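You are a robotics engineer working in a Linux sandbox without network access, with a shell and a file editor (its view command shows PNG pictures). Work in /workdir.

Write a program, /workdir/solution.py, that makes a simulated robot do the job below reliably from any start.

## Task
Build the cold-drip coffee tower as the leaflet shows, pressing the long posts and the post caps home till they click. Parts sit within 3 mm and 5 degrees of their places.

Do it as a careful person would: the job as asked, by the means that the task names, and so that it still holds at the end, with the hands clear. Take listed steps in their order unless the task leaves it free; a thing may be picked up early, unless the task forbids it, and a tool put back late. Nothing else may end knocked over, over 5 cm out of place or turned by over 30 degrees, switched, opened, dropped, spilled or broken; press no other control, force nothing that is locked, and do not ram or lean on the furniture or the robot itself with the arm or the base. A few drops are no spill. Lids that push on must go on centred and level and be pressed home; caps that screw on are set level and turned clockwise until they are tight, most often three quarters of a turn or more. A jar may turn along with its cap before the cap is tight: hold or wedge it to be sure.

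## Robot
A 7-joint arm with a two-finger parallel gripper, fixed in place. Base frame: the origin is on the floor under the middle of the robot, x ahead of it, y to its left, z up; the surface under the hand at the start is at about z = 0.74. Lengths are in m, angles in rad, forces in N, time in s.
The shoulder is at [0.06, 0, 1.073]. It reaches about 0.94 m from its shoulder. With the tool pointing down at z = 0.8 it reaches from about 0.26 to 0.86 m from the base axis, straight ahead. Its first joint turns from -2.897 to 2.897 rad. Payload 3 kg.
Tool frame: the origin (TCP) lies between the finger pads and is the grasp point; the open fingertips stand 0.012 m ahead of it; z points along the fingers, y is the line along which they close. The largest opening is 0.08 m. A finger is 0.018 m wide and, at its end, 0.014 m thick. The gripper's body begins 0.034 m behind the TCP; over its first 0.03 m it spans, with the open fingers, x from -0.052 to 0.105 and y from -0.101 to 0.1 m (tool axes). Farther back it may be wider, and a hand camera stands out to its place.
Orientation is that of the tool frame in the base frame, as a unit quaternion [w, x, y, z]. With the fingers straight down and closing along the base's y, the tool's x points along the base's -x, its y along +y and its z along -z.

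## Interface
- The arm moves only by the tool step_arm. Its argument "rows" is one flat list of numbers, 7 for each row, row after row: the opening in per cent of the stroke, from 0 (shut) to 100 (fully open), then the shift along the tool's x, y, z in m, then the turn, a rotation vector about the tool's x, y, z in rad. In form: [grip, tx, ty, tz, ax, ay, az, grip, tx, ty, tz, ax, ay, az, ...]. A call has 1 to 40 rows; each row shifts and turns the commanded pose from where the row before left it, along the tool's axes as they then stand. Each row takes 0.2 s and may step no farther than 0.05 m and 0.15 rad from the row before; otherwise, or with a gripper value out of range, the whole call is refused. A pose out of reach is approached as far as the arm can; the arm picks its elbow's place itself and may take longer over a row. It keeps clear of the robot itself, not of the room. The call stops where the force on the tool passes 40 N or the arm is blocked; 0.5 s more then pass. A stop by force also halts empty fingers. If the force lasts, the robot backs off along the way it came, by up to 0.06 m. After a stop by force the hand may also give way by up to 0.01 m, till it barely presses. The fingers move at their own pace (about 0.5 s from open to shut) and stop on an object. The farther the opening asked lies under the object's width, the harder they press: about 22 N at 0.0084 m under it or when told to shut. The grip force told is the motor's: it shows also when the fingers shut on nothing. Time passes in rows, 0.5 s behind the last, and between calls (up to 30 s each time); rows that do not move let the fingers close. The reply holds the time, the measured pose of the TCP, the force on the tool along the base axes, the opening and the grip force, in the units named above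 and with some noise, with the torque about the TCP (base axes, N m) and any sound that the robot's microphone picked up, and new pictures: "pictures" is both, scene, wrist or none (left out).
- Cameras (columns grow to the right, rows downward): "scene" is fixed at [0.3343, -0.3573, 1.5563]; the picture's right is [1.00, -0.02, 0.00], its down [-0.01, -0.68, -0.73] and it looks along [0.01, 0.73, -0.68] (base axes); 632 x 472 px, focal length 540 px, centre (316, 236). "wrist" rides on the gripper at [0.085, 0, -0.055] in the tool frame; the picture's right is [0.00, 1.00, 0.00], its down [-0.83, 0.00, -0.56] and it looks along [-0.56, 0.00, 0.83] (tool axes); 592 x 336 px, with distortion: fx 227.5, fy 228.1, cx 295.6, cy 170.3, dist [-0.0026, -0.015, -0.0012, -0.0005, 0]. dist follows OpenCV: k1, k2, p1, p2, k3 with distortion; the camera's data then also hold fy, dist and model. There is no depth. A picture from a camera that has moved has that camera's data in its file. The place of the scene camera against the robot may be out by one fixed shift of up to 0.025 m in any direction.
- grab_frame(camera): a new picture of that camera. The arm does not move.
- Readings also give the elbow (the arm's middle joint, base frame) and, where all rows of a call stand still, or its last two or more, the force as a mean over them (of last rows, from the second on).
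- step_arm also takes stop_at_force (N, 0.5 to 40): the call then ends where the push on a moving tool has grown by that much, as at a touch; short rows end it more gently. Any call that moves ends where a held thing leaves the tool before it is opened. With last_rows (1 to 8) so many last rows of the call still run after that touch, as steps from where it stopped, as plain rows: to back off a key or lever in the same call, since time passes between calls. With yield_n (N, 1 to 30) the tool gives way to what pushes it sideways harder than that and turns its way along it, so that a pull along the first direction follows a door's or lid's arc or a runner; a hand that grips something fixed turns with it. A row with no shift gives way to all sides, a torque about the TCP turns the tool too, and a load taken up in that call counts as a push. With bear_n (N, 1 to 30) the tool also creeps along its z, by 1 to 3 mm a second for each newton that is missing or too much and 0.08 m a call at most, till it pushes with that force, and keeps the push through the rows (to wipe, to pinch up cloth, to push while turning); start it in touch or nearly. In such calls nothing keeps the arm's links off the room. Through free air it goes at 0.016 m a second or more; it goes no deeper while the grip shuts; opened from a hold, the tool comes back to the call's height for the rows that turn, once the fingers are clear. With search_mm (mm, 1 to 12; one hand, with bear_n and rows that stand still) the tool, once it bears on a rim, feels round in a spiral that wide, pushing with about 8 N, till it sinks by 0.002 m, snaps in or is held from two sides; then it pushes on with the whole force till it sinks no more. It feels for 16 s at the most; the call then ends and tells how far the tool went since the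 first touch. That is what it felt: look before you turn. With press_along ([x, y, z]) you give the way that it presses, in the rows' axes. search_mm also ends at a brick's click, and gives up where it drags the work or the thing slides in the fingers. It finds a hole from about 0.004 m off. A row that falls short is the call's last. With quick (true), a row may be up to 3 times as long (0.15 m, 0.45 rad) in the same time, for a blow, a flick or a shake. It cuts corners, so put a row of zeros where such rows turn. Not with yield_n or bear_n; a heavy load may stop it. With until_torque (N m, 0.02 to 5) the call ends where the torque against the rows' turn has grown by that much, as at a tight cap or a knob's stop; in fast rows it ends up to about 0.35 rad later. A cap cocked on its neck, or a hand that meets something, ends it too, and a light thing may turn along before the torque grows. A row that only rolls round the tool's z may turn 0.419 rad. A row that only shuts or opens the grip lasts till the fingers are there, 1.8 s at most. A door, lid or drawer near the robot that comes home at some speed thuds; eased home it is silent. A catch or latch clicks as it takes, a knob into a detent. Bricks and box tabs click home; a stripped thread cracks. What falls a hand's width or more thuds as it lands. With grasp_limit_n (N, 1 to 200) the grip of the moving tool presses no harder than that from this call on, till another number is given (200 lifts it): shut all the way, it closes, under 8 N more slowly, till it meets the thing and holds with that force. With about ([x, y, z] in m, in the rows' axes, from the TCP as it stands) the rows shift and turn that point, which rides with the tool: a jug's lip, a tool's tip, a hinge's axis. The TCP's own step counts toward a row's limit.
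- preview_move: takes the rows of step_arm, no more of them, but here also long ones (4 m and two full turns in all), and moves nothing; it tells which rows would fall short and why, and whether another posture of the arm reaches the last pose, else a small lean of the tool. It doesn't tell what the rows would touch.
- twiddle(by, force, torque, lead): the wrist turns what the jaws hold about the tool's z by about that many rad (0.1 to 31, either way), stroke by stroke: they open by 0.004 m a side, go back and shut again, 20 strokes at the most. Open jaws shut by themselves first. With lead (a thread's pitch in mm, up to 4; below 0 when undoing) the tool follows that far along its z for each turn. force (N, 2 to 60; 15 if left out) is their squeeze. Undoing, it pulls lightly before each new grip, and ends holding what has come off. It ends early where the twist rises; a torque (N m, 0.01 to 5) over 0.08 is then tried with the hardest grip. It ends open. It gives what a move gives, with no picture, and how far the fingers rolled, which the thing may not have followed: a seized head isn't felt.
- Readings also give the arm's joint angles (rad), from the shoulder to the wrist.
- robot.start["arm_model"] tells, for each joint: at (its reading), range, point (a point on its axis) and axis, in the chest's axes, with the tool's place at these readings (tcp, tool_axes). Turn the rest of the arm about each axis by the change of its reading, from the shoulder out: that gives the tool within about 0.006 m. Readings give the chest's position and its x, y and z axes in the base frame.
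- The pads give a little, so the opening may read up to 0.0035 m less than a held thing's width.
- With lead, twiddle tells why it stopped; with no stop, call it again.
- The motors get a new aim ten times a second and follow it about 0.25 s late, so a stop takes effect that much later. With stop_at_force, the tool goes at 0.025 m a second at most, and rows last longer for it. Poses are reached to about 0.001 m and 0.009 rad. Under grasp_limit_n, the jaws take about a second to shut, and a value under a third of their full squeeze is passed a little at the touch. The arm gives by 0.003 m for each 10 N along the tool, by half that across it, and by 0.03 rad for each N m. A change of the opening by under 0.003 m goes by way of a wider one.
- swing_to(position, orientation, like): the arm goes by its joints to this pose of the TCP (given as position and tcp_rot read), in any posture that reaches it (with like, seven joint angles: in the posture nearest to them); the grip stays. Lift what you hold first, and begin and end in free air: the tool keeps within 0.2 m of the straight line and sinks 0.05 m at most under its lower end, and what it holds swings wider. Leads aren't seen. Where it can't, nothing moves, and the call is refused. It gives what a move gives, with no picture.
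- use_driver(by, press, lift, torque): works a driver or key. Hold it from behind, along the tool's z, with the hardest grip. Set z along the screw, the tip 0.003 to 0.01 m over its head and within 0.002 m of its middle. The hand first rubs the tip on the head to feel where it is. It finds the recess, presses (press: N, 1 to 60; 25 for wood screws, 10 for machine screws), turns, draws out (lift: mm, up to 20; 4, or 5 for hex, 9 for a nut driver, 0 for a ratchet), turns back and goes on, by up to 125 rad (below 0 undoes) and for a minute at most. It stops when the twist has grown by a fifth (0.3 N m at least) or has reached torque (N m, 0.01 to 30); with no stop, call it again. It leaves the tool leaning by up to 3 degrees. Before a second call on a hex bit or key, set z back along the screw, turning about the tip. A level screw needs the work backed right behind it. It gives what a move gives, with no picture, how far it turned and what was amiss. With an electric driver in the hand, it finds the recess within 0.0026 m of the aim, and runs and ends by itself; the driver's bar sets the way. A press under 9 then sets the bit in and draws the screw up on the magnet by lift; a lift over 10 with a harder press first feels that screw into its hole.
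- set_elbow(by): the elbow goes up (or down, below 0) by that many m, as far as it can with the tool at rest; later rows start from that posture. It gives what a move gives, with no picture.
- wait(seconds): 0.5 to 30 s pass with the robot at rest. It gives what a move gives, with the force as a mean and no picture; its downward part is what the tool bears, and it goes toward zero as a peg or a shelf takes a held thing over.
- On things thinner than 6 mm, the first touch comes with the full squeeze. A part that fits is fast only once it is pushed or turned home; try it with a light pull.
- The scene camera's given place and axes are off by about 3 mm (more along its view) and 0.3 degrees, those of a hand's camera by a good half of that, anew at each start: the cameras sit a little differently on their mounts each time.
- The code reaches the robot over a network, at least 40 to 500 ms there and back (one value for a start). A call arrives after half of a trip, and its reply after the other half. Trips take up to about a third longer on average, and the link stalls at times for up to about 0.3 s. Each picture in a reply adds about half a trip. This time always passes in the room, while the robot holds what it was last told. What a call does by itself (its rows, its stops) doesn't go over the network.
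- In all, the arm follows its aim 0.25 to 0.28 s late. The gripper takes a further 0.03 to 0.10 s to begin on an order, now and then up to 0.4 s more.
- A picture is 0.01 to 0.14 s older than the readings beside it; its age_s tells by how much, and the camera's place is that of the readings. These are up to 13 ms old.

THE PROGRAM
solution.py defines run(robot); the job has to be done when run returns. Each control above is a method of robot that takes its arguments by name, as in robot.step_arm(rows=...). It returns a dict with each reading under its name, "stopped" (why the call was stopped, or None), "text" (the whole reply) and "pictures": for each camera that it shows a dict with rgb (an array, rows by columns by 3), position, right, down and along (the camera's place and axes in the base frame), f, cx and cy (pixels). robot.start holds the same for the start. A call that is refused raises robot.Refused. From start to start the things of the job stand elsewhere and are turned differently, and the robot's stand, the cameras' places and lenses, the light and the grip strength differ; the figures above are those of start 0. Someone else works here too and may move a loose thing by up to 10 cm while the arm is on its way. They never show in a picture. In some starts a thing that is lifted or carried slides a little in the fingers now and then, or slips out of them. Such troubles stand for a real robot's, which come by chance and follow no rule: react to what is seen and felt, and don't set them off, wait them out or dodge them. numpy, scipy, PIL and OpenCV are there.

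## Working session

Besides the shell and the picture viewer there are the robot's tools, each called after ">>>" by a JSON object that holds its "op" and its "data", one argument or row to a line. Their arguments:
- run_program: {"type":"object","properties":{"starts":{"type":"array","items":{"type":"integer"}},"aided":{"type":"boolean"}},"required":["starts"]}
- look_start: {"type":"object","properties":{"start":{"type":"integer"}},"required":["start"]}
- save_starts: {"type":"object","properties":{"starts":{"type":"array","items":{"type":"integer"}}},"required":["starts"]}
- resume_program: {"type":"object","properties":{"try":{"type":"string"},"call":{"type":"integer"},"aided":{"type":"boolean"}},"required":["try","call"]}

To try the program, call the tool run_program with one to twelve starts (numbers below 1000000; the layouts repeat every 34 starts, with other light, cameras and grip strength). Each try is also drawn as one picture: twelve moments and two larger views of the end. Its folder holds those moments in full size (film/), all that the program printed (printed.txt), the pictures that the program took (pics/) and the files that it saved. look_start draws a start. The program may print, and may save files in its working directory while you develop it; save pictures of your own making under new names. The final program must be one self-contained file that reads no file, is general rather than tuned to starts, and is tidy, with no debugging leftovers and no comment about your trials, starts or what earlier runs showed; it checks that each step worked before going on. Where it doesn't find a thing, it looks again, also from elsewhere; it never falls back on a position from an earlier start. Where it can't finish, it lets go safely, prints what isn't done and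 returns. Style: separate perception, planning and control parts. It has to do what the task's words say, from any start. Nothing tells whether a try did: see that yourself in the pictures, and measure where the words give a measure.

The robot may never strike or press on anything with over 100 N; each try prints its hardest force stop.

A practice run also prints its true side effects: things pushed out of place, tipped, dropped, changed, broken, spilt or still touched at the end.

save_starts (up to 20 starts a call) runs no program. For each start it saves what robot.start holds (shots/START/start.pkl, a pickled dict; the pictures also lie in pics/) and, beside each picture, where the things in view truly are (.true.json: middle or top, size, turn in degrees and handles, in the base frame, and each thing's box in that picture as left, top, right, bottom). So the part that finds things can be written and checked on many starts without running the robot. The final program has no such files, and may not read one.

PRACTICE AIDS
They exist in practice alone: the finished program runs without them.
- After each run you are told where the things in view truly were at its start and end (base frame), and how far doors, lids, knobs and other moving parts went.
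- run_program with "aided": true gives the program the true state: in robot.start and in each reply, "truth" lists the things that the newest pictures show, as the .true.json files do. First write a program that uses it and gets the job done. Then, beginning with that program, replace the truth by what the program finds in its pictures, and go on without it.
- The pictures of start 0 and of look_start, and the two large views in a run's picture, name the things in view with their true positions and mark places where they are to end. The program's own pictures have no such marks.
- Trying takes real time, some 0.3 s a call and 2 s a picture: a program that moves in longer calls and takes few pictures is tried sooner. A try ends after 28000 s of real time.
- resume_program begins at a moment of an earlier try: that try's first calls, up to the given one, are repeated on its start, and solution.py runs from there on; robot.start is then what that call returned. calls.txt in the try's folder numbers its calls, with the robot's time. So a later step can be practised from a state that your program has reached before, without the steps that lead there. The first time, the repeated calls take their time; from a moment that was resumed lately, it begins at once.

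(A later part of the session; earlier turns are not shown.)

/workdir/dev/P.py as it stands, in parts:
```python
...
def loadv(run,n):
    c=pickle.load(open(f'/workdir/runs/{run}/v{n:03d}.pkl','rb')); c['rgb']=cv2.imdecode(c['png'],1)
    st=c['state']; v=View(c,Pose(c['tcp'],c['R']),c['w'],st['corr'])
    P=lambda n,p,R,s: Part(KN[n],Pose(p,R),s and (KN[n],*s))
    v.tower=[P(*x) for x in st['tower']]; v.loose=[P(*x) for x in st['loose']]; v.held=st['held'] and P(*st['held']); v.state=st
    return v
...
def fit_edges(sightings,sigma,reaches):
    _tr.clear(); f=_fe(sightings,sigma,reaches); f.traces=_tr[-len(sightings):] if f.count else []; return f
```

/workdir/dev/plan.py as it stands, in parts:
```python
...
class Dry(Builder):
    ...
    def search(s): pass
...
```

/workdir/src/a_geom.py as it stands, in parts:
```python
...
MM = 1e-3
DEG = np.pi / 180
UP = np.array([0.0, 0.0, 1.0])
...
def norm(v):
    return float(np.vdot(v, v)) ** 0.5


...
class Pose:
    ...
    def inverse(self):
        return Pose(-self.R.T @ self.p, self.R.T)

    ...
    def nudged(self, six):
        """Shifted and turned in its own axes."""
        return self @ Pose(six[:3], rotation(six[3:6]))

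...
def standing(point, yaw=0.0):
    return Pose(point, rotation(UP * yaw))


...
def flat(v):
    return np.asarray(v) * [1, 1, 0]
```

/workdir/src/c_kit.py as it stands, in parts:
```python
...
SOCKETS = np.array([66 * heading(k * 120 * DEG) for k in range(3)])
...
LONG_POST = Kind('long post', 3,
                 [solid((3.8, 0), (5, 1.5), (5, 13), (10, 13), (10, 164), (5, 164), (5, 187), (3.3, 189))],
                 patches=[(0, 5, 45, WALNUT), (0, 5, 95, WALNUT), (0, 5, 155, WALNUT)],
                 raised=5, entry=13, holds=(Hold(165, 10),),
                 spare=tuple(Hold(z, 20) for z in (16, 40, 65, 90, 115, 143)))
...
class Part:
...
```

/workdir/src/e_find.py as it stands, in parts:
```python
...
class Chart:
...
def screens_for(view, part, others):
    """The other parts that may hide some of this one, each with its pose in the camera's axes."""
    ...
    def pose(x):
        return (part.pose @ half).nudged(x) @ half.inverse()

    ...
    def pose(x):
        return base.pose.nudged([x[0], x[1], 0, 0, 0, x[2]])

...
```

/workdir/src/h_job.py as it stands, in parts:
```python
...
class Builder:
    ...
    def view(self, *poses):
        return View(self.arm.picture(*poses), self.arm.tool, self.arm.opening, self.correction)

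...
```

```bash
cd /workdir && cat src/f_plan.py
```

```text
# ============================================================== planning

UPPER_ARM, FOREARM = 0.3266, 0.3928
SHORTEST_REACH, LONGEST_REACH = 0.213, 0.712   # from the shoulder to the wrist
ELBOW_ROOM = 0.01
WRIST_TURN = (-100 * DEG, 195 * DEG)
FINGERTIP, FINGER_HALF_WIDTH = 12 * MM, 9 * MM
HAND_CAMERA = np.array([0.085, 0, -0.055])
SIDES = (20, -95, 135)   # turns of the hand, in degrees, that show a thing from all round


def polar(radius, angle, z):
    return flat(SHOULDER) + radius * heading(angle) + z * UP


def azimuth(point):
    return float(np.arctan2(point[1] - SHOULDER[1], point[0] - SHOULDER[0]))


def outreach(point):
    return norm(flat(point - SHOULDER))


def attitude(tool):
    """The hand's yaw, counted from straight away from the shoulder, and its pitch."""
    yaw = np.arctan2(-tool.R[0, 1], tool.R[1, 1])
    middle = np.mean(WRIST_TURN)
    return middle + wrap(yaw - azimuth(tool.p) - middle), float(np.arcsin(tool.axis @ heading(yaw)))


@lru_cache(maxsize=256)
def arm_joints(tool):
    """Where the wrist and the elbow are, with the elbow up, and the wrist's hinge, which points to the arm's left."""
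    behind = tool.p - 0.207 * tool.axis
    hinge = left = heading(azimuth(behind) + np.pi / 2)
    for _ in range(3):
        wrist = behind - 0.088 * unit(cross(tool.axis, hinge))
        span, line = min(norm(wrist - SHOULDER), LONGEST_REACH), unit(wrist - SHOULDER)
        along = (UPPER_ARM ** 2 - FOREARM ** 2 + span ** 2) / (2 * span)
        elbow = SHOULDER + along * line + np.sqrt(max(UPPER_ARM ** 2 - along ** 2, 0)) * unit(UP - line * line[2])
        hinge = cross(unit(wrist - elbow), tool.axis)
        hinge = unit(hinge * np.sign(hinge @ left) + 0.1 * left)
    return wrist, elbow, hinge


def wrist_bend(tool):
    """The sine of the angle from the forearm down to the hand."""
    wrist, elbow, hinge = arm_joints(tool)
    return cross(unit(wrist - elbow), tool.axis) @ hinge


def straightness(tool):
    """Above zero where a slanted hand comes so nearly into line with the forearm that the wrist may flip over."""
    return max(0.45 - wrist_bend(tool), 0) * min(np.hypot(*tool.axis[:2]) / 0.35, 1)


def elbow_room(tool):
    """How much nearer to the shoulder the wrist could come, at this pose and all the way up from it."""
    wrist = arm_joints(tool)[0]
    return np.hypot(outreach(wrist), max(wrist[2] - SHOULDER[2], 0)) - SHORTEST_REACH


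def headroom(tool):
    """How far the arm can raise the tool from this pose; below zero if it has to be lower, or cannot be taken."""
    wrist = arm_joints(tool)[0]
    across, up = outreach(wrist), wrist[2] - SHOULDER[2]
    if wrist_bend(tool) < -0.25 or not 0.13 < across < LONGEST_REACH or elbow_room(tool) < 0:
        return -1.0
    half = np.sqrt(LONGEST_REACH ** 2 - across ** 2)
    return half - up if up > -half else -1.0


def lattice(xs, ys, zs, radius=0):
    return np.array([(x, y, z, radius) for x in xs for y in ys for z in zs]) * MM


# The hand as balls (x, y, z, radius) in the tool's axes: body, black box, camera, bracket and last link.
HAND = np.vstack([lattice((-20, 0, 20), np.linspace(-101, 101, 19), (-34,)),
                  lattice((-24, 24), np.linspace(-101, 101, 9), (-65, -95)),
                  lattice((-52, -36), (-16, 0, 16), (-43, -78)),
                  lattice((72, 88, 105), (-12, 0, 12), (-47, -78)),
                  lattice((50,), (0,), (-85,), 12),
                  lattice((0,), (0,), (-140, -175, -210, -245), 52)])
# The wrist and the forearm as balls (toward the elbow, along the wrist's hinge, radius).
LIMB = np.array([(0, -5, 58), (0, 35, 58), (0, 78, 58), (60, 85, 52), (120, 75, 55), (180, 35, 68), (250, 0, 75)]) * MM


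def fingers(opening):
    return np.vstack([lattice((-9, 9), side * (opening / MM / 2 + np.array(thickness)), (z,))
                      for side in (-1, 1) for z, thickness in ((12, (0, 14)), (-6, (17,)), (-22, (26,)))])


def carried(kind, grasp):
    """A held part as balls in the tool's axes. grasp is the part's pose in those axes."""
    rim = np.array([0 * UP] + [kind.radius * heading(angle) for angle in np.arange(16) * np.pi / 8])
    points = np.vstack([rim, rim[::2] + kind.height * UP, np.linspace(0, kind.height, 6)[:, None] * UP])
    return np.c_[grasp(points), np.zeros(len(points))]


def placed(balls, tool):
    return np.hstack([tool(balls[:, :3]), balls[:, 3:]])


def robot_balls(tool):
    """The hand, the wrist and the forearm as balls in the room."""
    wrist, elbow, hinge = arm_joints(tool)
    limb = wrist + LIMB[:, :2] @ [unit(elbow - wrist), hinge]
    return np.vstack([placed(HAND, tool), np.c_[limb, LIMB[:, 2]]])


def columns_of(parts):
    """Parts as upright columns (x, y, top, radius) that enclose them."""
    columns = [np.zeros((0, 4))]
    for part in parts:
        corners = part.kind.corners
        if part.pose.lean < 2 * DEG:
            rings = [(r, z) for r, z in corners if np.sum((corners[:, 0] >= r) & (corners[:, 1] >= z)) == 1]
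        else:
            rings = [*corners, *((corners[:, 0].max(), z) for z in np.arange(0.02, part.kind.height - 0.02, 0.012))]
        columns.append([(*(part.pose(UP * z) + r * np.sin(part.pose.lean) * UP), r) for r, z in rings])
    return np.vstack(columns)


def obstacles(bench, without=None):
    """Everything on the table as columns."""
    columns = [columns_of([part for part in bench.parts if part is not without]), bench.clutter]
    if bench.rack:
        columns.append(np.c_[bench.rack(RACK_TOP[:, :3] * MM), RACK_TOP[:, 3] * MM])
    return np.vstack(columns)


def gaps(balls, columns):
    """For each ball and column: how far the ball's middle is beside the column, and how far above it."""
    return (cdist(balls[:, :2], columns[:, :2]) - columns[:, 3]).clip(0), balls[:, 2:3] - columns[:, 2]


def clearances(balls, columns):
    beside, above = gaps(balls, columns)
    return (np.sqrt(beside ** 2 + above.clip(0) ** 2) - balls[:, 3:]).min(0)


def rise_needed(balls, columns, margin):
    beside, above = gaps(balls, columns)
    bulge = (balls[:, 3:] + margin) ** 2 - beside ** 2
    return float(np.max(np.sqrt(bulge[bulge > 0]) - above[bulge > 0], initial=0))


SAG = 5 * MM   # more room under a load, which may slide down in the fingers
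BULGES = sorted([*product((0, 0.05, -0.05, 0.1, -0.1), repeat=2), (0.2, 0.2)], key=norm)


def sweep(start, goal, early, late):
    """Poses from start to goal, level with the lower, on a curve that bulges toward the robot early and late."""
    (turn, pitch), (last_turn, last_pitch) = attitude(start), attitude(goal)
    chord = flat(goal.p - start.p)
    length = norm(chord) + norm([early, late])
    count = int(max(length / 0.025, abs(last_turn - turn) / 0.12, abs(last_pitch - pitch) / 0.1)) + 3
    inward = unit(np.cross(UP, chord))
    inward *= np.sign(inward @ (SHOULDER - start.p))
    poses = []
    for share in np.linspace(0, 1, count)[1:-1]:
        point = start.p + share * chord + (early + share * (late - early)) * np.sin(np.pi * share) * inward
        radius = max(outreach(point), min(0.32, outreach(start.p), outreach(goal.p)))
        pose = Pose(polar(radius, azimuth(point), min(start.p[2], goal.p[2])),
                    hand_down(azimuth(point) + turn + share * (last_turn - turn), pitch + share * (last_pitch - pitch)))
        poses.append(pose.shifted(max(ELBOW_ROOM - elbow_room(pose), 0) * heading(azimuth(point))))
    return [start, *poses, goal]


def route(start, goal, columns, load, low, slack=5 * MM):
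    """Poses that lead from start to goal, round or over everything; None if the arm cannot go high enough.

    load is what hangs under the hand, as balls in the tool's axes. A low route climbs only where it has to, so that
    a part that slips does not fall far; any other stays at its greatest height all the way. Where the arm is at full
    stretch, the route may stay under the height wanted by as much as slack.
    """
    def clear_height(pose, margin):
        hanging = placed(load, pose.shifted(-SAG * UP))
        return pose.p[2] + max(rise_needed(robot_balls(pose), columns, margin),
                               rise_needed(hanging, columns, 0.02 if low else margin))

    for margin in (0.035, 0.02):
        options = []
        for bulge in BULGES:
            poses = sweep(start, goal, *bulge)
            needed = np.array([clear_height(pose, margin) for pose in poses])
            lowest = ndimage.maximum_filter1d(needed, 3)
            wanted = np.maximum(lowest, [pose.p[2] + 0.45 * straightness(pose) for pose in poses])
            ceiling = wanted + [headroom(at_height(pose, z)) for pose, z in zip(poses, wanted)]
            apart = np.abs(np.subtract.outer(range(len(poses)), range(len(poses))))
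            heights = np.minimum((wanted - low * 0.03 * apart).max(1), ceiling)
            if np.all(heights >= lowest - slack):
                options.append((heights.max() + heights.mean() + 0.5 * norm(bulge), poses, heights))
                if not low or heights.max() < max(needed[0], needed[-1]) + 0.03:
                    break
        if options:
            _, poses, heights = min(options, key=lambda option: option[0])
            return [at_height(pose, z) for pose, z in zip(poses, heights)] + [goal]
    return None


@dataclass
class Grip:
    """How the hand stands when it holds a part. A lying part swivels by the skew as the fingers close."""
    yaw: float
    pitch: float
    hold: Hold
    skew: float = 0.0

    @property
    def depth(self):
        """How far the fingers reach under the tool's origin."""
        return FINGERTIP * np.cos(self.pitch) + FINGER_HALF_WIDTH * abs(np.sin(self.pitch))

    @property
    def width(self):
        return self.hold.width * MM

    @property
    def slant_cost(self):
        return (self.pitch / (20 * DEG)) ** 2 + abs(self.skew) / (3 * DEG)

    def opening(self, gap):
        """The opening that leaves this gap on either side of the part."""
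        return self.width / np.cos(self.skew) + 2 * FINGERTIP * abs(np.tan(self.skew)) + 2 * gap

    def on(self, part):
        """The tool's pose for this grip on a part. The fingers stay clear of what it rests on."""
        R, axis = hand_down(self.yaw, self.pitch), part.pose.axis
        lift = self.hold.height * MM - FINGERTIP * R[:, 2] @ axis + FINGER_HALF_WIDTH * abs(R[:, 0] @ axis)
        point = part.pose(lift * UP) + self.hold.offset * MM * R[:, 1]
        floor = max(TABLE, part.lowest, point[2] - part.kind.radius / max(np.sin(part.pose.lean), 0.01))
        return Pose(point + max(floor + 2 * MM + self.depth - point[2], 0) * UP, R)

    def grasp(self, part):
        """The pose that the part will have in the tool's axes."""
        return squared_up(part.kind, self.on(part).inverse() @ part.pose)


YAWS = np.arange(36) * 10 * DEG
PITCHES = np.array([0, 10, -10, 20, -20, 27, -27, 34, -34, 42, -42]) * DEG
SLANTS, STEEPEST = np.arange(-180, 180, 4) * DEG, 66 * DEG
SKEWS = np.array([12, -12, 24, -24, 36, -36, 48, -48]) * DEG
RELEASE_GAP, HOVER, LIFT = 4 * MM, 12 * MM, 30 * MM
UNDER_SHELF = TABLE + 0.16
EASY = 24   # the cost up to which a fallen part is set upright straight away


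def jaw_gap(part):
    """The room between a part and each finger on the way down. Fallen parts tend to lie close to other things."""
    return 9 * MM if part.upright else 4.5 * MM


def grips_for(pose, slant, hold, skew=0.0):
    """The grips in which the fingers close level, and meet a part in this pose at that slant to its axis."""
    if np.sin(pose.lean) < np.sin(UPRIGHT):
        options = [] if skew else [(pose.yaw + YAWS, wrap(slant - np.pi * (pose.axis[2] < 0)))]
    else:
        toward = np.arctan2(pose.axis[1], pose.axis[0]) + skew
        options = [([toward], wrap(slant - pose.lean)), ([toward + np.pi], wrap(slant + pose.lean))]
    return [Grip(yaw, pitch, hold, skew) for yaws, pitch in options if abs(pitch) < STEEPEST for yaw in yaws]


def grip_choices(part, level):
    """The slants, holds and skews worth trying on a part; level says that it is upright and is to stay so."""
    if level:
        return list(product(PITCHES, part.kind.holds, [0.0]))
    holds = part.kind.holds + part.kind.spare
    return [*product(SLANTS, holds, [0.0]), *product(SLANTS[::3], holds, SKEWS if part.kind.slender else ())]


def can_slide(part, pose, others):
    """Whether a lying part can slide or swing to this pose without running into anything."""
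    spine = np.array([(0, 0, z, part.kind.radius) for z in np.linspace(0, part.kind.height, 12)])
    before, *after = (clearances(placed(spine, between(part.pose, pose, share)), others) for share in (0, 0.5, 1))
    return np.all(np.min(after, 0) > np.minimum(before - 3 * MM, 0))


def way_out(part, tower):
    """The level shift, along its own length, that takes a fallen part out from under the tower's shelves."""
    if part.upright or not any(other.kind is SHELF and other.pose.p[2] > part.middle[2] for other in tower):
        return 0 * UP
    spine = flat(part.pose(np.linspace(0, part.kind.height, 12)[:, None] * UP) - tower[0].pose.p)
    outward = unit(flat(part.pose.axis))
    outward *= np.sign(outward @ spine.mean(0))
    covered = SHELF.radius + part.kind.radius
    if np.linalg.norm(spine, axis=1).min() > covered + 2 * MM:
        return 0 * UP
    return next((length * outward for length in np.arange(0, 0.3, 0.005)
                 if np.linalg.norm(spine + length * outward, axis=1).min() > covered + 0.012), 0 * UP)


def grip_cost(part, grip, others, gap, rise, shunned=()):
    """How awkward and how tight a grip on a part is; infinite if it cannot be had.

    The hand has to be able to rise that far from it, and then far enough to take the part over its neighbours.
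    shunned are poses of the tool at which something went wrong before.
    """
    tool = grip.on(part)
    turn = attitude(tool)[0]
    if not WRIST_TURN[0] <= turn <= WRIST_TURN[1] or headroom(tool) < rise or elbow_room(tool) < ELBOW_ROOM:
        return np.inf
    body, tips = robot_balls(tool), placed(fingers(grip.opening(gap)), tool.shifted(5 * MM * UP))
    beside_part = placed(body, part.pose.inverse())
    beside_part[:, 2] = np.where(beside_part[:, 2] < 0, part.kind.height - beside_part[:, 2], beside_part[:, 2])
    play = 10 * MM * min(abs(grip.pitch), 0.4)
    clear = np.concatenate([np.minimum(clearances(body, others) - play, clearances(tips, others)),
                            clearances(beside_part, columns_of([Part(part.kind, Pose())])) - play,
                            [(body[:, 2] - body[:, 3]).min() - TABLE - play]])
    if clear.min() < 2 * MM or grip.skew and not can_slide(part, tool @ grip.grasp(part), others):
        return np.inf
    load = placed(carried(part.kind, grip.grasp(part)), tool)
    lifted = np.vstack([body, load]) if all(clearances(load, others) > 0) else body
    if headroom(tool) < rise_needed(lifted, others, 0.02):
        return np.inf
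    tight = 8 * np.sort(np.exp(-clear / (7 * MM)))[-5:].sum()
    stretched = np.exp((norm(arm_joints(tool)[0] - SHOULDER) - LONGEST_REACH) / 0.01)
    tried = sum(6 * np.exp(-(norm(pose.p - tool.p) / 0.06) ** 2 - (norm(pose.R - tool.R) / 0.6) ** 2)
                for pose in shunned)
    lever = 25 * norm(flat(tool.p - part.middle)) * (not part.upright)
    return tight + stretched + tried + lever + (turn / np.pi) ** 2 + 40 * straightness(tool) + grip.slant_cost


@dataclass
class Transfer:
    """A part, where it is to go, the grips at both ends, and the tool's way between them."""
    part: Part
    goal: Pose
    take: Grip
    put: Grip
    cost: float
    path: list


def close_to(columns, point):
    return columns[np.hypot(*(columns[:, :2] - point[:2]).T) < 0.45]


def can_take(part, bench):
    near = close_to(obstacles(bench, part), part.middle)
    return any(np.isfinite(grip_cost(part, grip, near, jaw_gap(part), 0.04))
               for choice in grip_choices(part, part.upright) for grip in grips_for(part.pose, *choice))


def transfers(part, goal, bench):
    """The ways to move a part to a goal, the best first: one for each hold and each slant of the fingers."""
    kind, columns, arrived = part.kind, obstacles(bench, part), Part(part.kind, goal)
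    here, there = close_to(columns, part.middle), close_to(columns, goal.p)
    level, out = part.upright and arrived.upright, way_out(part, bench.tower)
    freed = Part(kind, part.pose.shifted(out + LIFT * UP))
    pairs = [(grips_for(part.pose, slant, hold, skew), grips_for(goal, slant, hold))
             for slant, hold, skew in grip_choices(part, level)]
    choices = [(sum(min(grip.slant_cost for grip in grips) for grips in pair), *pair) for pair in pairs if all(pair)]
    found = []
    for least, takes, puts in [*sorted(choices, key=lambda choice: choice[0]), (np.inf, [], [])]:
        while found and found[0][0] < least + 1:
            cost, take, put = found.pop(0)
            tool = take.on(part)
            path = route(tool.shifted(out), put.on(arrived), columns, carried(kind, take.grasp(part)), low=True)
            if path:
                yield Transfer(part, goal, take, put, cost, [tool, tool.shifted(out), *path])
        costs = [grip_cost(part, grip, here, jaw_gap(part), 0.04, bench.shunned)
                 if not out.any() or np.isfinite(grip_cost(freed, grip, here, 0, 0)) else np.inf for grip in takes]
        if np.isfinite(costs).any():
            rise = kind.entry * MM + HOVER
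            put_costs = [grip_cost(arrived, grip, there, RELEASE_GAP, rise, bench.shunned) for grip in puts]
            costs = np.add.outer(costs, put_costs)
            if kind is SHELF and level:
                costs[np.subtract.outer(range(len(takes)), range(len(puts))) % (len(YAWS) // 3) > 0] = np.inf
            i, j = np.unravel_index(np.argmin(costs), costs.shape)
            if np.isfinite(costs[i, j]):
                found = sorted([*found, (costs[i, j], takes[i], puts[j])], key=lambda option: option[0])


def ways_to_fit(step, bench):
    """The ways to do a step. A fallen part goes first, then those near the tower, which hinders more as it grows."""
    parts = [part for part in bench.loose if part.kind is step.kind and (part.upright or step.kind is not SHELF)]
    for part in sorted(parts, key=lambda part: (part.upright, norm(part.pose.p - bench.tower[0].pose.p))):
        for seat in sorted(seats(step, bench.tower), key=lambda pose: -norm(pose.p - part.pose.p)):
            yield from transfers(part, seat.shifted(step.drop * MM * UP), bench)


def imagined(bench, gone=(), come=()):
    """The bench as it would be without some of its loose parts, and with others."""
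    other = copy(bench)
    other.loose = [part for part in bench.loose if part not in gone] + list(come)
    return other


def stranded(bench):
    """The parts that the hand could not bring to the tower from where they are when their turn comes."""
    future, found = bench, []
    for step in steps_left(bench.tower):
        way = next(ways_to_fit(step, future), None)
        part = way.part if way else next((part for part in future.loose if part.kind is step.kind), None)
        if part and not way:
            found.append(part)
        future = imagined(future, gone=[part])
        future.tower = future.tower + [Part(step.kind, seats(step, future.tower)[0])]
    return found


def perched(part, bench):
    """Whether a loose part has come to rest on top of another part."""
    spine = part.pose(np.linspace(0, part.kind.height, 8)[:, None] * UP)
    beside, above = gaps(spine, columns_of(other for other in bench.parts if other is not part))
    return bool(np.any((beside == 0) & (above > 0)))


def in_the_way(part, bench):
    """The fewest of its neighbours that have to go before the hand can get at a part."""
    others = sorted((other for other in bench.loose if other is not part and other.kind.stands),
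                    key=lambda other: norm(flat(other.middle - part.middle)) - other.kind.radius)[:4]
    groups = (group for count in range(4) for group in combinations(others, count))
    return next((group for group in groups if can_take(part, imagined(bench, gone=group))), ())


def free_poses(part, shapes, bench, most):
    """Clear places within easy reach for a part in one of these poses about the origin, the best first."""
    columns, spots, table = obstacles(bench, part), bench.spots[:, :3], KDTree(bench.spots[:, :2])
    shy = [bench.tower[0], *(other for other in bench.loose if not other.upright and other is not part)]
    ease = np.min([np.hypot(*(spots - other.middle).T[:2]) for other in shy], 0).clip(0, 0.28)
    ease -= 0.4 * np.abs(np.hypot(*(spots - SHOULDER).T[:2]) - 0.54)
    options = []
    for shape in shapes:
        room = np.full(len(spots), 0.06)
        for x, y, _, radius in columns_of([Part(part.kind, shape)]):
            off, nearest = table.query(spots[:, :2] + [x, y])
            room = np.minimum(room, gaps(np.c_[spots + [x, y, 0], room], columns)[0].min(1) - radius)
            room = np.minimum(room, bench.spots[nearest, 3] - off - radius - 0.015)
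        options += [(2 * free + easy, shape.shifted(spot))
                    for spot, free, easy in zip(spots, room, ease) if free > 0.012]
    best = [part.pose]
    for _, pose in sorted(options, key=lambda option: -option[0]):
        if len(best) <= most and all(norm(pose.p - other.p) + 0.08 * norm(pose.axis - other.axis) > 0.05
                                     for other in best):
            best.append(pose)
    return best[1:]


def ways_to_stand(part, bench):
    """The ways to stand a part in a clear place."""
    if part.kind.stands and can_take(part, bench):
        for pose in free_poses(part, [standing((0, 0, 0), part.pose.yaw)], bench, 8):
            yield from transfers(part, pose, bench)


def onward_cost(part, bench):
    """How awkward it is to set a fallen part upright: on the table, or else in its seat if that is ready."""
    step = next(step for step in steps_left(bench.tower) if step.kind is part.kind)
    ready = any(other.kind is step.guide for other in bench.tower)
    to_seat = transfers(part, seats(step, bench.tower)[0], bench) if ready else ()
    way = next(chain(ways_to_stand(part, bench), to_seat), None)
    return way.cost if way else np.inf


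def ways_to_lay(part, bench):
    """The ways to lay a fallen part in a clear place from which it is easier to set upright."""
    kind = part.kind
    if part.upright or kind is SHELF or not can_take(part, bench):
        return
    shapes = [pointing(kind.radius * UP - kind.height / 2 * heading(yaw), heading(yaw)) for yaw in YAWS[::3]]
    awkward = []
    for pose in free_poses(part, shapes, bench, 30):
        laid = Part(kind, pose)
        way = next(transfers(part, pose, bench), None)
        cost = onward_cost(laid, imagined(bench, gone=[part], come=[laid])) if way else np.inf
        if cost < EASY:
            yield way
        elif way:
            awkward.append((cost, way))
    yield from (way for _, way in sorted(awkward, key=lambda option: option[0]))


def clear_sideways(tool, lower, whole):
    """Whether the shut hand can get to this pose from the side. lower leaves out the shelves and their load."""
    body = robot_balls(tool)
    high = body[body[:, 2] + body[:, 3] > UNDER_SHELF]
    return (headroom(tool) > 0 and clearances(placed(fingers(0), tool), lower).min() > 1 * MM
            and min(clearances(body, lower).min(), clearances(high, whole).min()) > 6 * MM)


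def shoves(part, bench):
    """The ways to push a lying rod lengthwise with the shut fingers so that it can be taken.

    Each is three poses of the tool: where it comes down, behind the rod, and at the end of the push.
    """
    kind, table = part.kind, KDTree(bench.spots[:, :2])
    if np.sin(part.pose.lean) < 0.9 or not kind.slender:
        return
    stump = copy(bench)
    stump.tower = [other for other in bench.tower if other.pose.p[2] < UNDER_SHELF]
    lower, whole, with_part = obstacles(stump, part), obstacles(bench, part), obstacles(bench)
    grips = [Grip(yaw, pitch, Hold(3.5, 0)) for pitch in np.arange(-42, 43, 7) * DEG for yaw in YAWS]
    for length, side in product(np.arange(20, 140, 15) * MM, (1, -1)):
        ahead = side * unit(flat(part.pose.axis))
        moved = Part(kind, part.pose.shifted(length * ahead))
        off, nearest = table.query((moved.middle + 0.03 * ahead)[:2])
        if (bench.spots[nearest, 3] - off < 0.03 or not can_slide(part, moved.pose, lower)
                or not can_take(moved, imagined(bench, gone=[part], come=[moved]))):
            continue
        behind = flat(part.middle) + TABLE * UP - (kind.height / 2 + 0.03) * ahead
        outward = cross(UP, ahead) * np.sign(cross(UP, ahead) @ (behind - bench.tower[0].pose.p))
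        for out in (0.005, 0.03, 0.06):
            spot = Part(CAP, standing(behind + out * outward))
            costs = [grip_cost(spot, grip, with_part, 0, 0.04, bench.shunned) for grip in grips]
            for index in np.argsort(costs)[:np.isfinite(costs).sum()]:
                down = grips[index].on(spot)
                start = down.shifted((0.005 - out) * outward)
                end = start.shifted((length + 0.018) * ahead)
                if all(clear_sideways(between(start, pose, share), lower, whole)
                       for pose in (end, down) for share in np.linspace(1, 0, 10)):
                    yield down, start, end
                    break


def pressing_pose(part, bench):
    """A pose in which the shut fingertips rest on top of a part, or None."""
    grips = [Grip(yaw, pitch, Hold(part.kind.height / MM, 0)) for pitch in PITCHES for yaw in YAWS[::2]]
    columns = obstacles(bench, part)
    costs = [grip_cost(part, grip, columns, 0.0, 0.01, bench.shunned) for grip in grips]
    tool = grips[np.argmin(costs)].on(part)
    return tool.shifted(-FINGERTIP * flat(tool.axis)) if np.isfinite(min(costs)) else None


def pillar_tops(tower):
    """The topmost part over each of the base's sockets, the one added last first."""
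    pillars = [[part for part in tower[1:] if norm(flat(part.pose.p - socket)) < 0.02]
               for socket in tower[0].pose(SOCKETS * MM)]
    return sorted((pillar[-1] for pillar in pillars if pillar), key=tower.index, reverse=True)


def backdrop_shift(way, hover, tower):
    """Where to hold a part, from over its seat, so that both stand out in a picture."""
    if way.part.kind is LONG_POST and way.part.upright:
        return flat(tower[0].pose.p - way.goal.p)
    return -2 * way.put.hold.offset * MM * hover.R[:, 1]


def next_probe(misses):
    """Where an opening most likely is (along, across), given the offsets at which a part caught on its rim."""
    grid = np.dstack(np.meshgrid(*[np.arange(-16, 17) * 0.5 * MM] * 2))
    chance = np.exp(-0.5 * ((grid / [3 * MM, 2 * MM]) ** 2).sum(2))
    for miss in misses:
        chance *= 1 - 0.9 * np.exp(-(np.linalg.norm(grid - miss, axis=2) / (1.3 * MM)) ** 4)
    return grid.reshape(-1, 2)[np.argmax(ndimage.gaussian_filter(chance, 1.5))]


def within_reach(pose):
    """The pose, or one nearer to the robot if the arm cannot stretch that far."""
    while headroom(pose) < 0 and outreach(pose.p) > 0.5:
        pose = pose.shifted(-0.01 * heading(azimuth(pose.p)))
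    return pose


def resting_pose(angle):
    """A pose high over everything on the table."""
    return Pose(polar(0.45, angle, TABLE + 0.52), hand_down(angle))


def survey_poses(base, turned=0.0):
    """Rows of places from which the hand camera sees the whole table round the base, the outer row last."""
    rows = [(0.33, -10, (-36, 0, 36)), (np.clip(outreach(base) - 0.1, 0.42, 0.55), 0, (45, 15, -15, -45)),
            (min(outreach(base) + 0.08, 0.72), 0, (-44, -22, 0, 22, 44))]
    return [[Pose(polar(radius, azimuth(base) + turn * DEG, TABLE + 0.32),
                  hand_down(azimuth(base) + turn * DEG + turned, pitch * DEG))
             for turn in turns] for radius, pitch, turns in rows]


def pose_toward(point, height, turn, back=0.03):
    spot = point - back * heading(azimuth(point) + turn * DEG)
    return Pose(polar(max(outreach(spot), 0.32), azimuth(spot), TABLE + height), hand_down(azimuth(spot) + turn * DEG))


def poses_round(point, height):
    """Three poses from which the hand camera looks at a point, each from another side."""
    return [pose_toward(point, height, turn) for turn in SIDES]


def poses_close_to(point, columns):
    """Poses on three sides of a point, each with as near and as free a view of it as the things round it allow."""
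    def rated(turn, back, aside):
        pose = within_reach(pose_toward(point, point[2] - TABLE + 0.15 + back / 2, turn + aside, back))
        pose = pose.shifted(rise_needed(robot_balls(pose), columns, 0.04) * UP)
        beside, above = gaps(np.linspace(point, pose(HAND_CAMERA), 20), columns)
        hidden = ((beside == 0) & (above < 0)).any(1).mean()
        feasible = headroom(pose) >= 0 and WRIST_TURN[0] <= (turn + aside) * DEG <= WRIST_TURN[1]
        return norm(pose(HAND_CAMERA) - point) + hidden + abs(aside) / 1000 + (not feasible), pose

    return [min((rated(turn, back, aside) for back in (0.03, 0.08, 0.13, 0.18) for aside in range(-50, 51, 25)),
                key=lambda option: option[0])[1] for turn in SIDES]
```

```bash
cd /workdir && cat src/d_view.py | sed -n 60,201p; cat dev/lean.py
```

```text
                         y * gain + inside * (2 * p2 * x * y + p1 * (r + 2 * y * y))], -1)
        return bent * self.focal + self.middle

    def project(self, points):
        return self.pixels(self.camera.inverse()(points))

    def rays(self, pixels):
        matrix = np.array([[self.focal[0], 0, self.middle[0]], [0, self.focal[1], self.middle[1]], [0, 0, 1]])
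        xy = cv2.undistortPoints(np.array(pixels, float).reshape(-1, 1, 2), matrix, self.dist)[:, 0]
        return unit(np.c_[xy, np.ones(len(xy))] @ self.camera.R.T)

    def sees(self, pixels):
        return sample(self.usable, pixels, cv2.INTER_NEAREST) > 0


def edge_directions(light):
    """For each pixel a vector at twice the angle of its edge's normal. At a clear edge its length is nearly 1."""
    u, v = cv2.Sobel(light, cv2.CV_32F, 1, 0), cv2.Sobel(light, cv2.CV_32F, 0, 1)
    return np.array([u * u - v * v, 2 * u * v]) / (u * u + v * v + 0.03)


def sample(image, pixels, how=cv2.INTER_LINEAR):
    """The image's values at an array of pixels of any shape."""
    flat = np.clip(pixels.reshape(-1, 2), -1e4, 1e4).astype(np.float32)
    count = len(flat)
    grid = np.resize(flat, (count // 1024 + 1, 1024, 2)) if count else np.zeros((1, 1, 2), np.float32)
    values = cv2.remap(image, grid, None, how)
    return values.reshape(-1, *image.shape[2:])[:count].reshape(*pixels.shape[:-1], *image.shape[2:])


@dataclass
class Trace:
    """A shape's expected edge points in one view, and where the picture has an edge near each."""
    points: np.ndarray
    normals: np.ndarray
    pixels: np.ndarray
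    found: np.ndarray = None
    strength: np.ndarray = None


def outline(view, lathes, in_camera, screens=(), gap=2.5):
    """The visible edge points of lathes that have the given pose in the camera's axes.

    screens are pairs (lathes, pose in the camera's axes) of other things that may stand in front.
    """
    eye = in_camera.inverse().p
    spacing = gap * max(norm(eye - lathes[0].centre - UP * lathes[0].high / 2), 0.06) / view.focal[0]
    points, tangents, outward = (np.vstack(c) for c in zip(*(lathe.edges(eye, spacing) for lathe in lathes)))
    keep = view.sees(view.pixels(in_camera(points)))
    for lathe in lathes:
        keep[keep] = ~lathe.hides(points[keep], eye)
    for others, pose in screens:
        there = pose.inverse()
        for lathe in others:
            keep[keep] = ~lathe.hides((there @ in_camera)(points[keep]), there.p)
    points, tangents, outward = points[keep], tangents[keep], outward[keep]
    pixels = view.pixels(in_camera(points))
    along = unit(view.pixels(in_camera(points + 1e-4 * tangents)) - pixels)
    normals = np.c_[along[:, 1], -along[:, 0]]
    flip = ((view.pixels(in_camera(points + 1e-4 * outward)) - pixels) * normals).sum(1) < 0
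    normals[flip] *= -1
    keep = view.sees(pixels + 2 * normals) & view.sees(pixels - 2 * normals)
    return Trace(points[keep], normals[keep], pixels[keep])


def match_edges(view, trace, reach):
    """Finds the clearest edge across each point of the trace, within reach pixels."""
    steps = np.arange(-reach - 1.5, reach + 1.51, 0.5)
    along = trace.normals[:, ::-1] * [1, -1]
    spots = trace.pixels[:, None] + steps[:, None] * trace.normals[:, None]
    profile = sum(sample(view.light, spots + k * along[:, None], cv2.INTER_CUBIC) for k in (-0.8, 0.8)) / 2
    level = 1.2 * (np.maximum(profile.mean(1, keepdims=True), 0) + 0.03) ** 0.7
    slope = np.linalg.norm((profile[:, 4:] - profile[:, :-4]) / level, axis=2)
    slope *= view.sees(spots[:, 4:]) & view.sees(spots[:, :-4])
    middle, offsets = slope[:, 1:-1], steps[3:-3]
    peak = (middle >= slope[:, :-2]) & (middle > slope[:, 2:]) & (slope[:, :-2] > 0) & (slope[:, 2:] > 0)
    best = np.argmax(peak * np.sqrt(middle) * np.exp(-0.5 * (offsets / reach) ** 2), 1)
    rows = np.arange(len(best))
    a, b, c = (slope[rows, best + k] for k in range(3))
    offset = offsets[best] + 0.25 * (a - c) / np.minimum(a - 2 * b + c, -1e-9) * peak[rows, best]
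    trace.found = trace.pixels + offset[:, None] * trace.normals
    trace.strength = b * peak[rows, best]


FAINT_EDGE = 0.035


@dataclass
class Fit:
    """The parameters found and, for each edge point, its miss in pixels, the slopes of that, and its strength."""
    x: np.ndarray
    miss: np.ndarray
    slopes: np.ndarray
    strength: np.ndarray

    @property
    def count(self):
        return len(self.miss)

    @property
    def support(self):
        """The share of the points that lie on an edge."""
        return np.sum((np.abs(self.miss) < 1.0) & (self.strength > FAINT_EDGE)) / max(self.count, 1)

    def witnesses(self, shift):
        """How many more points speak for the fit than against it, of those that this shift would move."""
        moved = np.clip((np.abs(self.slopes[:, :3] @ shift) - 0.15) / 0.4, 0, 1)
        return moved @ (np.exp(-(self.miss ** 2)) * np.clip((self.strength - 0.02) / 0.1, 0, 1) - 0.3)


def fit_edges(sightings, sigma, reaches):
    """Finds the parameters for which modelled edges lie on the pictures' edges.

    A sighting is (view, lathes, placing, screens); placing(x) is the lathes' pose in the camera's axes.
    sigma is the spread expected of each parameter. Near the end one more is fitted: how far out the edges look.
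    """
    sigma = np.append(sigma, 0.5)
    x = np.zeros(len(sigma))

    def misses(x):
        return np.concatenate([((view.pixels(placing(x[:-1])(t.points)) - t.found) * t.normals).sum(1) + x[-1]
                               for (view, _, placing, _), t in zip(sightings, traces)])

    for reach in reaches:
        traces = [outline(view, lathes, placing(x[:-1]), screens) for view, lathes, placing, screens in sightings]
        if sum(len(t.points) for t in traces) < 8:
            return Fit(x[:-1], np.zeros(0), np.zeros((0, len(x))), np.zeros(0))
        for (view, *_), trace in zip(sightings, traces):
            trace.pixels += x[-1] * trace.normals
            match_edges(view, trace, reach)
        strength = np.concatenate([t.strength for t in traces])
        trust = np.clip((strength - FAINT_EDGE) / 0.15, 0, 1)
        miss = misses(x)
        slopes = np.array([(misses(x + 1e-3 * step) - miss) / 1e-3 for step in np.diag(sigma)]).T
        slopes[:, -1] *= reach <= 3
        move = np.zeros(len(x))
        for scale in np.geomspace(reach, max(0.25 * reach, 0.45), 5):
            weight = trust / (1 + ((miss + slopes @ move) / scale) ** 2) ** 2
            normal = slopes.T @ (weight[:, None] * slopes) + np.eye(len(x))
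            move = -np.linalg.solve(normal, slopes.T @ (weight * miss) + x / sigma)
        x = x + move * sigma
    return Fit(x[:-1], miss + slopes @ move, slopes / sigma, strength)
from P import *
for run in sys.argv[1:]:
    vs=[loadv(run,n) for n in (31,32,33,34,35,36,38,39,42)]
    ref=vs[4]
    base=ref.tower[0]
    # refit base with all
    m,f=locate(vs,[base],ref.tower+ref.loose,2*MM,.02); bp=m@base.pose
    print(run,'base',bp.p*1e3,bp.yaw/DEG,f.support)
    for post in ref.tower[1:4]:
        sock=min(bp(SOCKETS*MM),key=lambda p:norm(flat(p-post.pose.p)))
        P0=standing(flat(sock)+UP*post.pose.p[2])
        S=[]
        for v in vs:
            others=[p for p in v.tower if norm(p.pose.p-post.pose.p)>.01]+v.loose+([Part(v.held.kind,v.tool@v.held.pose)] if v.held else [])
            S.append((v,LONG_POST.lathes,(lambda x,v=v:v.camera.inverse()@P0.nudged([x[0],x[1],x[4],x[2],x[3],0])),screens_for(v,post,others)))
        f=fit_edges(S,[.5*MM,.5*MM,.01,.01,1*MM],(6,4,3,2,1.5,1.5))
        top=P0.nudged([f.x[0],f.x[1],0,f.x[2],f.x[3],0])([0,0,.18])-P0([0,0,.18])
        print('  x',f.x*1e3,'top',top*1e3,'sup',round(f.support,2),f.count,f.spread*1e3)
```

```bash
cd /workdir && cat > /tmp/a.py <<'E'
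exec(open('/workdir/dev/P.py').read())
run='041_start155'
vs={n:loadv(run,n) for n in (76,77,80,81,84,86)}
T=vs[81].tower
base=T[0]
print('base',base.pose.p*1e3,base.pose.yaw/DEG, 'sockets',base.pose(SOCKETS*MM)*1e3)
ims=[]
for p in T[1:4]:
    print('post',p.pose.p*1e3)
    for ns in ([76,77,80,81],[81],[84],[86]):
        views=[vs[n] for n in ns]
        foot=min(base.pose(SOCKETS*MM),key=lambda s:norm(s-p.pose.p)); P0=standing(flat(foot)+p.pose.p[2]*UP)
        def placing(view): return lambda x: view.camera.inverse()@P0.nudged([0,0,0,-x[1]/.189,x[0]/.189,0])
        held=lambda v:[Part(v.held.kind,v.tool@v.held.pose)] if v.held else []
        fit=fit_edges([(v,LONG_POST.lathes,placing(v),screens_for(v,p,T+held(v))) for v in views],[3*MM,3*MM],(12,8,5,3,2,1.5))
        print('   ',ns,'tip off',fit.x*1e3,fit.support,fit.count)
E
OMP_NUM_THREADS=1 python /tmp/a.py
```

```text
base [545.1  -53.53 740.  ] 103.48313576812937 sockets [[529.71  10.65 740.  ]
 [497.21 -98.95 740.  ]
 [608.38 -72.29 740.  ]]
post [497.51 -99.39 749.5 ]
    [76, 77, 80, 81] tip off [ 0.92 -1.13] 0.739240506329114 395
    [81] tip off [ 0.59 -0.2 ] 0.7889908256880734 109
    [84] tip off [ 0.14 -0.09] 0.7415730337078652 89
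    [86] tip off [ 0.04 -0.32] 0.7586206896551724 87
post [529.25  10.79 749.5 ]
    [76, 77, 80, 81] tip off [-1.23 -0.37] 0.6709511568123393 389
    [81] tip off [-0.31  0.18] 0.7669902912621359 103
    [84] tip off [0. 0.] 0.0 0
    [86] tip off [0. 0.] 0.0 0
post [609.71 -74.19 749.5 ]
    [76, 77, 80, 81] tip off [-0.34  0.75] 0.6173913043478261 345
    [81] tip off [-2.37  1.42] 0.6296296296296297 108
    [84] tip off [-2.26  1.19] 0.5930232558139535 86
    [86] tip off [-0.36  0.41] 0.5617977528089888 89
```

```bash
cd /workdir && cat > /tmp/b.py <<'E'
import glob,re,numpy as np,collections
np.set_printoptions(precision=1,suppress=True,linewidth=200)
offs=collections.defaultdict(list); probes=collections.defaultdict(list); rot=[]
for f in sorted(glob.glob('/workdir/runs/0[34]*/log.txt')):
    if int(f.split('/')[3][:3])<33: continue
    txt=open(f).read()
    for blk in txt.split('\nTAKE ')[1:]:
        name=blk.split(' call')[0]
        L=blk.split('\n')
        goal=[float(x) for x in re.search(r'goal \[([^\]]*)\]',L[0]).group(1).split()]
        loc=[l for l in L if re.match(r'\s+v\d+ locate '+name,l)]
        if len(loc)>=2 and name in('long post','short post'):
            x=[float(x) for x in re.search(r'\[([^\]]*)\]',loc[1]).group(1).split()]
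            offs[name].append((np.hypot(*x[:2]),f.split('/')[3],re.search(r'pitch (\S+)',L[0]).group(1)))
        n=len([l for l in L if re.match(r'\s+feel -\d+ mm 8.0 N touch',l)])
        probes[name].append((n,f.split('/')[3],goal[2]))
        if name=='round shelf' and goal[2]>100:
            t=[l for l in L if 'locate tower' in l]
            if t: rot.append(([float(x) for x in re.search(r'\[([^\]]*)\]',t[0]).group(1).split()],n,f.split('/')[3],goal[2]))
for k,v in offs.items():
    a=np.array([x[0] for x in v]); print(k,len(a),np.percentile(a,[50,90,99]),sorted(v)[-6:])
for k,v in probes.items(): print(k,len(v),[x for x in v if x[0]>0])
for z in (174,291.3):
    r=[x for x in rot if abs(x[3]-z)<2]; a=np.abs([x[0][2] for x in r]); print(z,len(a),np.percentile(a,[50,90,99]),sorted(r,key=lambda x:-abs(x[0][2]))[:6])
E
python /tmp/b.py
```

```text
long post 210 [0.4 1.  1.8] [(np.float64(1.3453624047073711), '039_start139', '0->0'), (np.float64(1.5524174696260025), '035_start111', '-34->56'), (np.float64(1.746424919657298), '033_start84', '-26->64'), (np.float64(1.788854381999832), '039_start138', '-34->56'), (np.float64(2.193171219946131), '041_start155', '-26->64'), (np.float64(3.337663853655727), '041_start155', '-26->64')]
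short post 199 [0.9 1.8 2.4] [(np.float64(2.2847319317591728), '041_start154', '0->0'), (np.float64(2.3706539182259396), '039_start146', '0->0'), (np.float64(2.4020824298928627), '039_start136', '0->0'), (np.float64(2.4083189157584592), '039_start134', '0->0'), (np.float64(2.5238858928247927), '035_start101', '0->0'), (np.float64(2.9966648127543394), '035_start101', '0->0')]
funnel lid 103 []
post cap 273 [(3, '034_start92', 301.5), (3, '034_start97', 301.5), (1, '035_start101', 301.5), (2, '035_start105', 301.5), (3, '035_start109', 301.5), (3, '038_start112', 301.5), (3, '038_start117', 301.5), (3, '038_start122', 301.5), (3, '038_start126', 301.5), (3, '038_start132', 301.5), (3, '039_start136', 301.5), (3, '039_start137', 301.5), (3, '039_start141', 301.5), (3, '039_start146', 301.5), (1, '040_start144', 301.5), (3, '041_start149', 301.5), (2, '041_start152', 301.5), (3, '041_start159', 301.5)]
long post 239 [(1, '033_start84', 12.5), (3, '033_start88', 12.5), (1, '034_start93', 12.5), (1, '035_start102', 12.5), (1, '035_start107', 12.5), (1, '035_start111', 12.5), (19, '035_start111', 12.5), (3, '038_start118', 12.5), (1, '039_start134', 12.5), (3, '039_start135', 12.5), (2, '039_start138', 12.5), (3, '039_start146', 12.5)]
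glass carafe 94 []
water flask 84 []
round shelf 143 [(1, '035_start101', 291.3), (1, '038_start114', 174.0), (3, '038_start118', 291.3), (5, '039_start139', 291.3), (5, '041_start155', 174.0)]
grounds cylinder 84 []
filter disc 83 []
shower lid 86 []
short post 213 []
flask lid 82 []
valve needle 69 [(1, '034_start92', 296.5), (2, '035_start109', 296.5), (2, '035_start111', 296.5), (1, '038_start119', 296.5), (2, '038_start132', 296.5), (1, '040_start148', 296.5), (19, '041_start153', 296.5), (2, '041_start159', 296.5), (1, '041_start160', 296.5)]
174 70 [ 3.  10.4 24.6] [([-0.2, 0.0, 27.5], 5, '041_start155', 174.0), ([0.7, 0.3, -23.3], 0, '040_start147', 174.0), ([-0.5, 0.2, 22.6], 0, '034_start89', 174.0), ([-0.1, 0.4, 18.8], 0, '041_start153', 174.0), ([0.2, 0.3, -14.7], 0, '034_start95', 174.0), ([0.3, -0.2, 13.5], 0, '041_start157', 174.0)]
291.3 67 [ 3.6 13.2 33.5] [([-0.1, 0.6, 39.0], 3, '038_start118', 291.3), ([0.2, -0.0, 30.7], 0, '039_start137', 291.3), ([0.5, 0.3, 26.8], 0, '033_start86', 291.3), ([-0.1, -0.1, 24.7], 0, '035_start103', 291.3), ([-0.2, 0.9, 24.4], 5, '039_start139', 291.3), ([0.1, 0.8, 24.0], 0, '035_start108', 291.3)]
```

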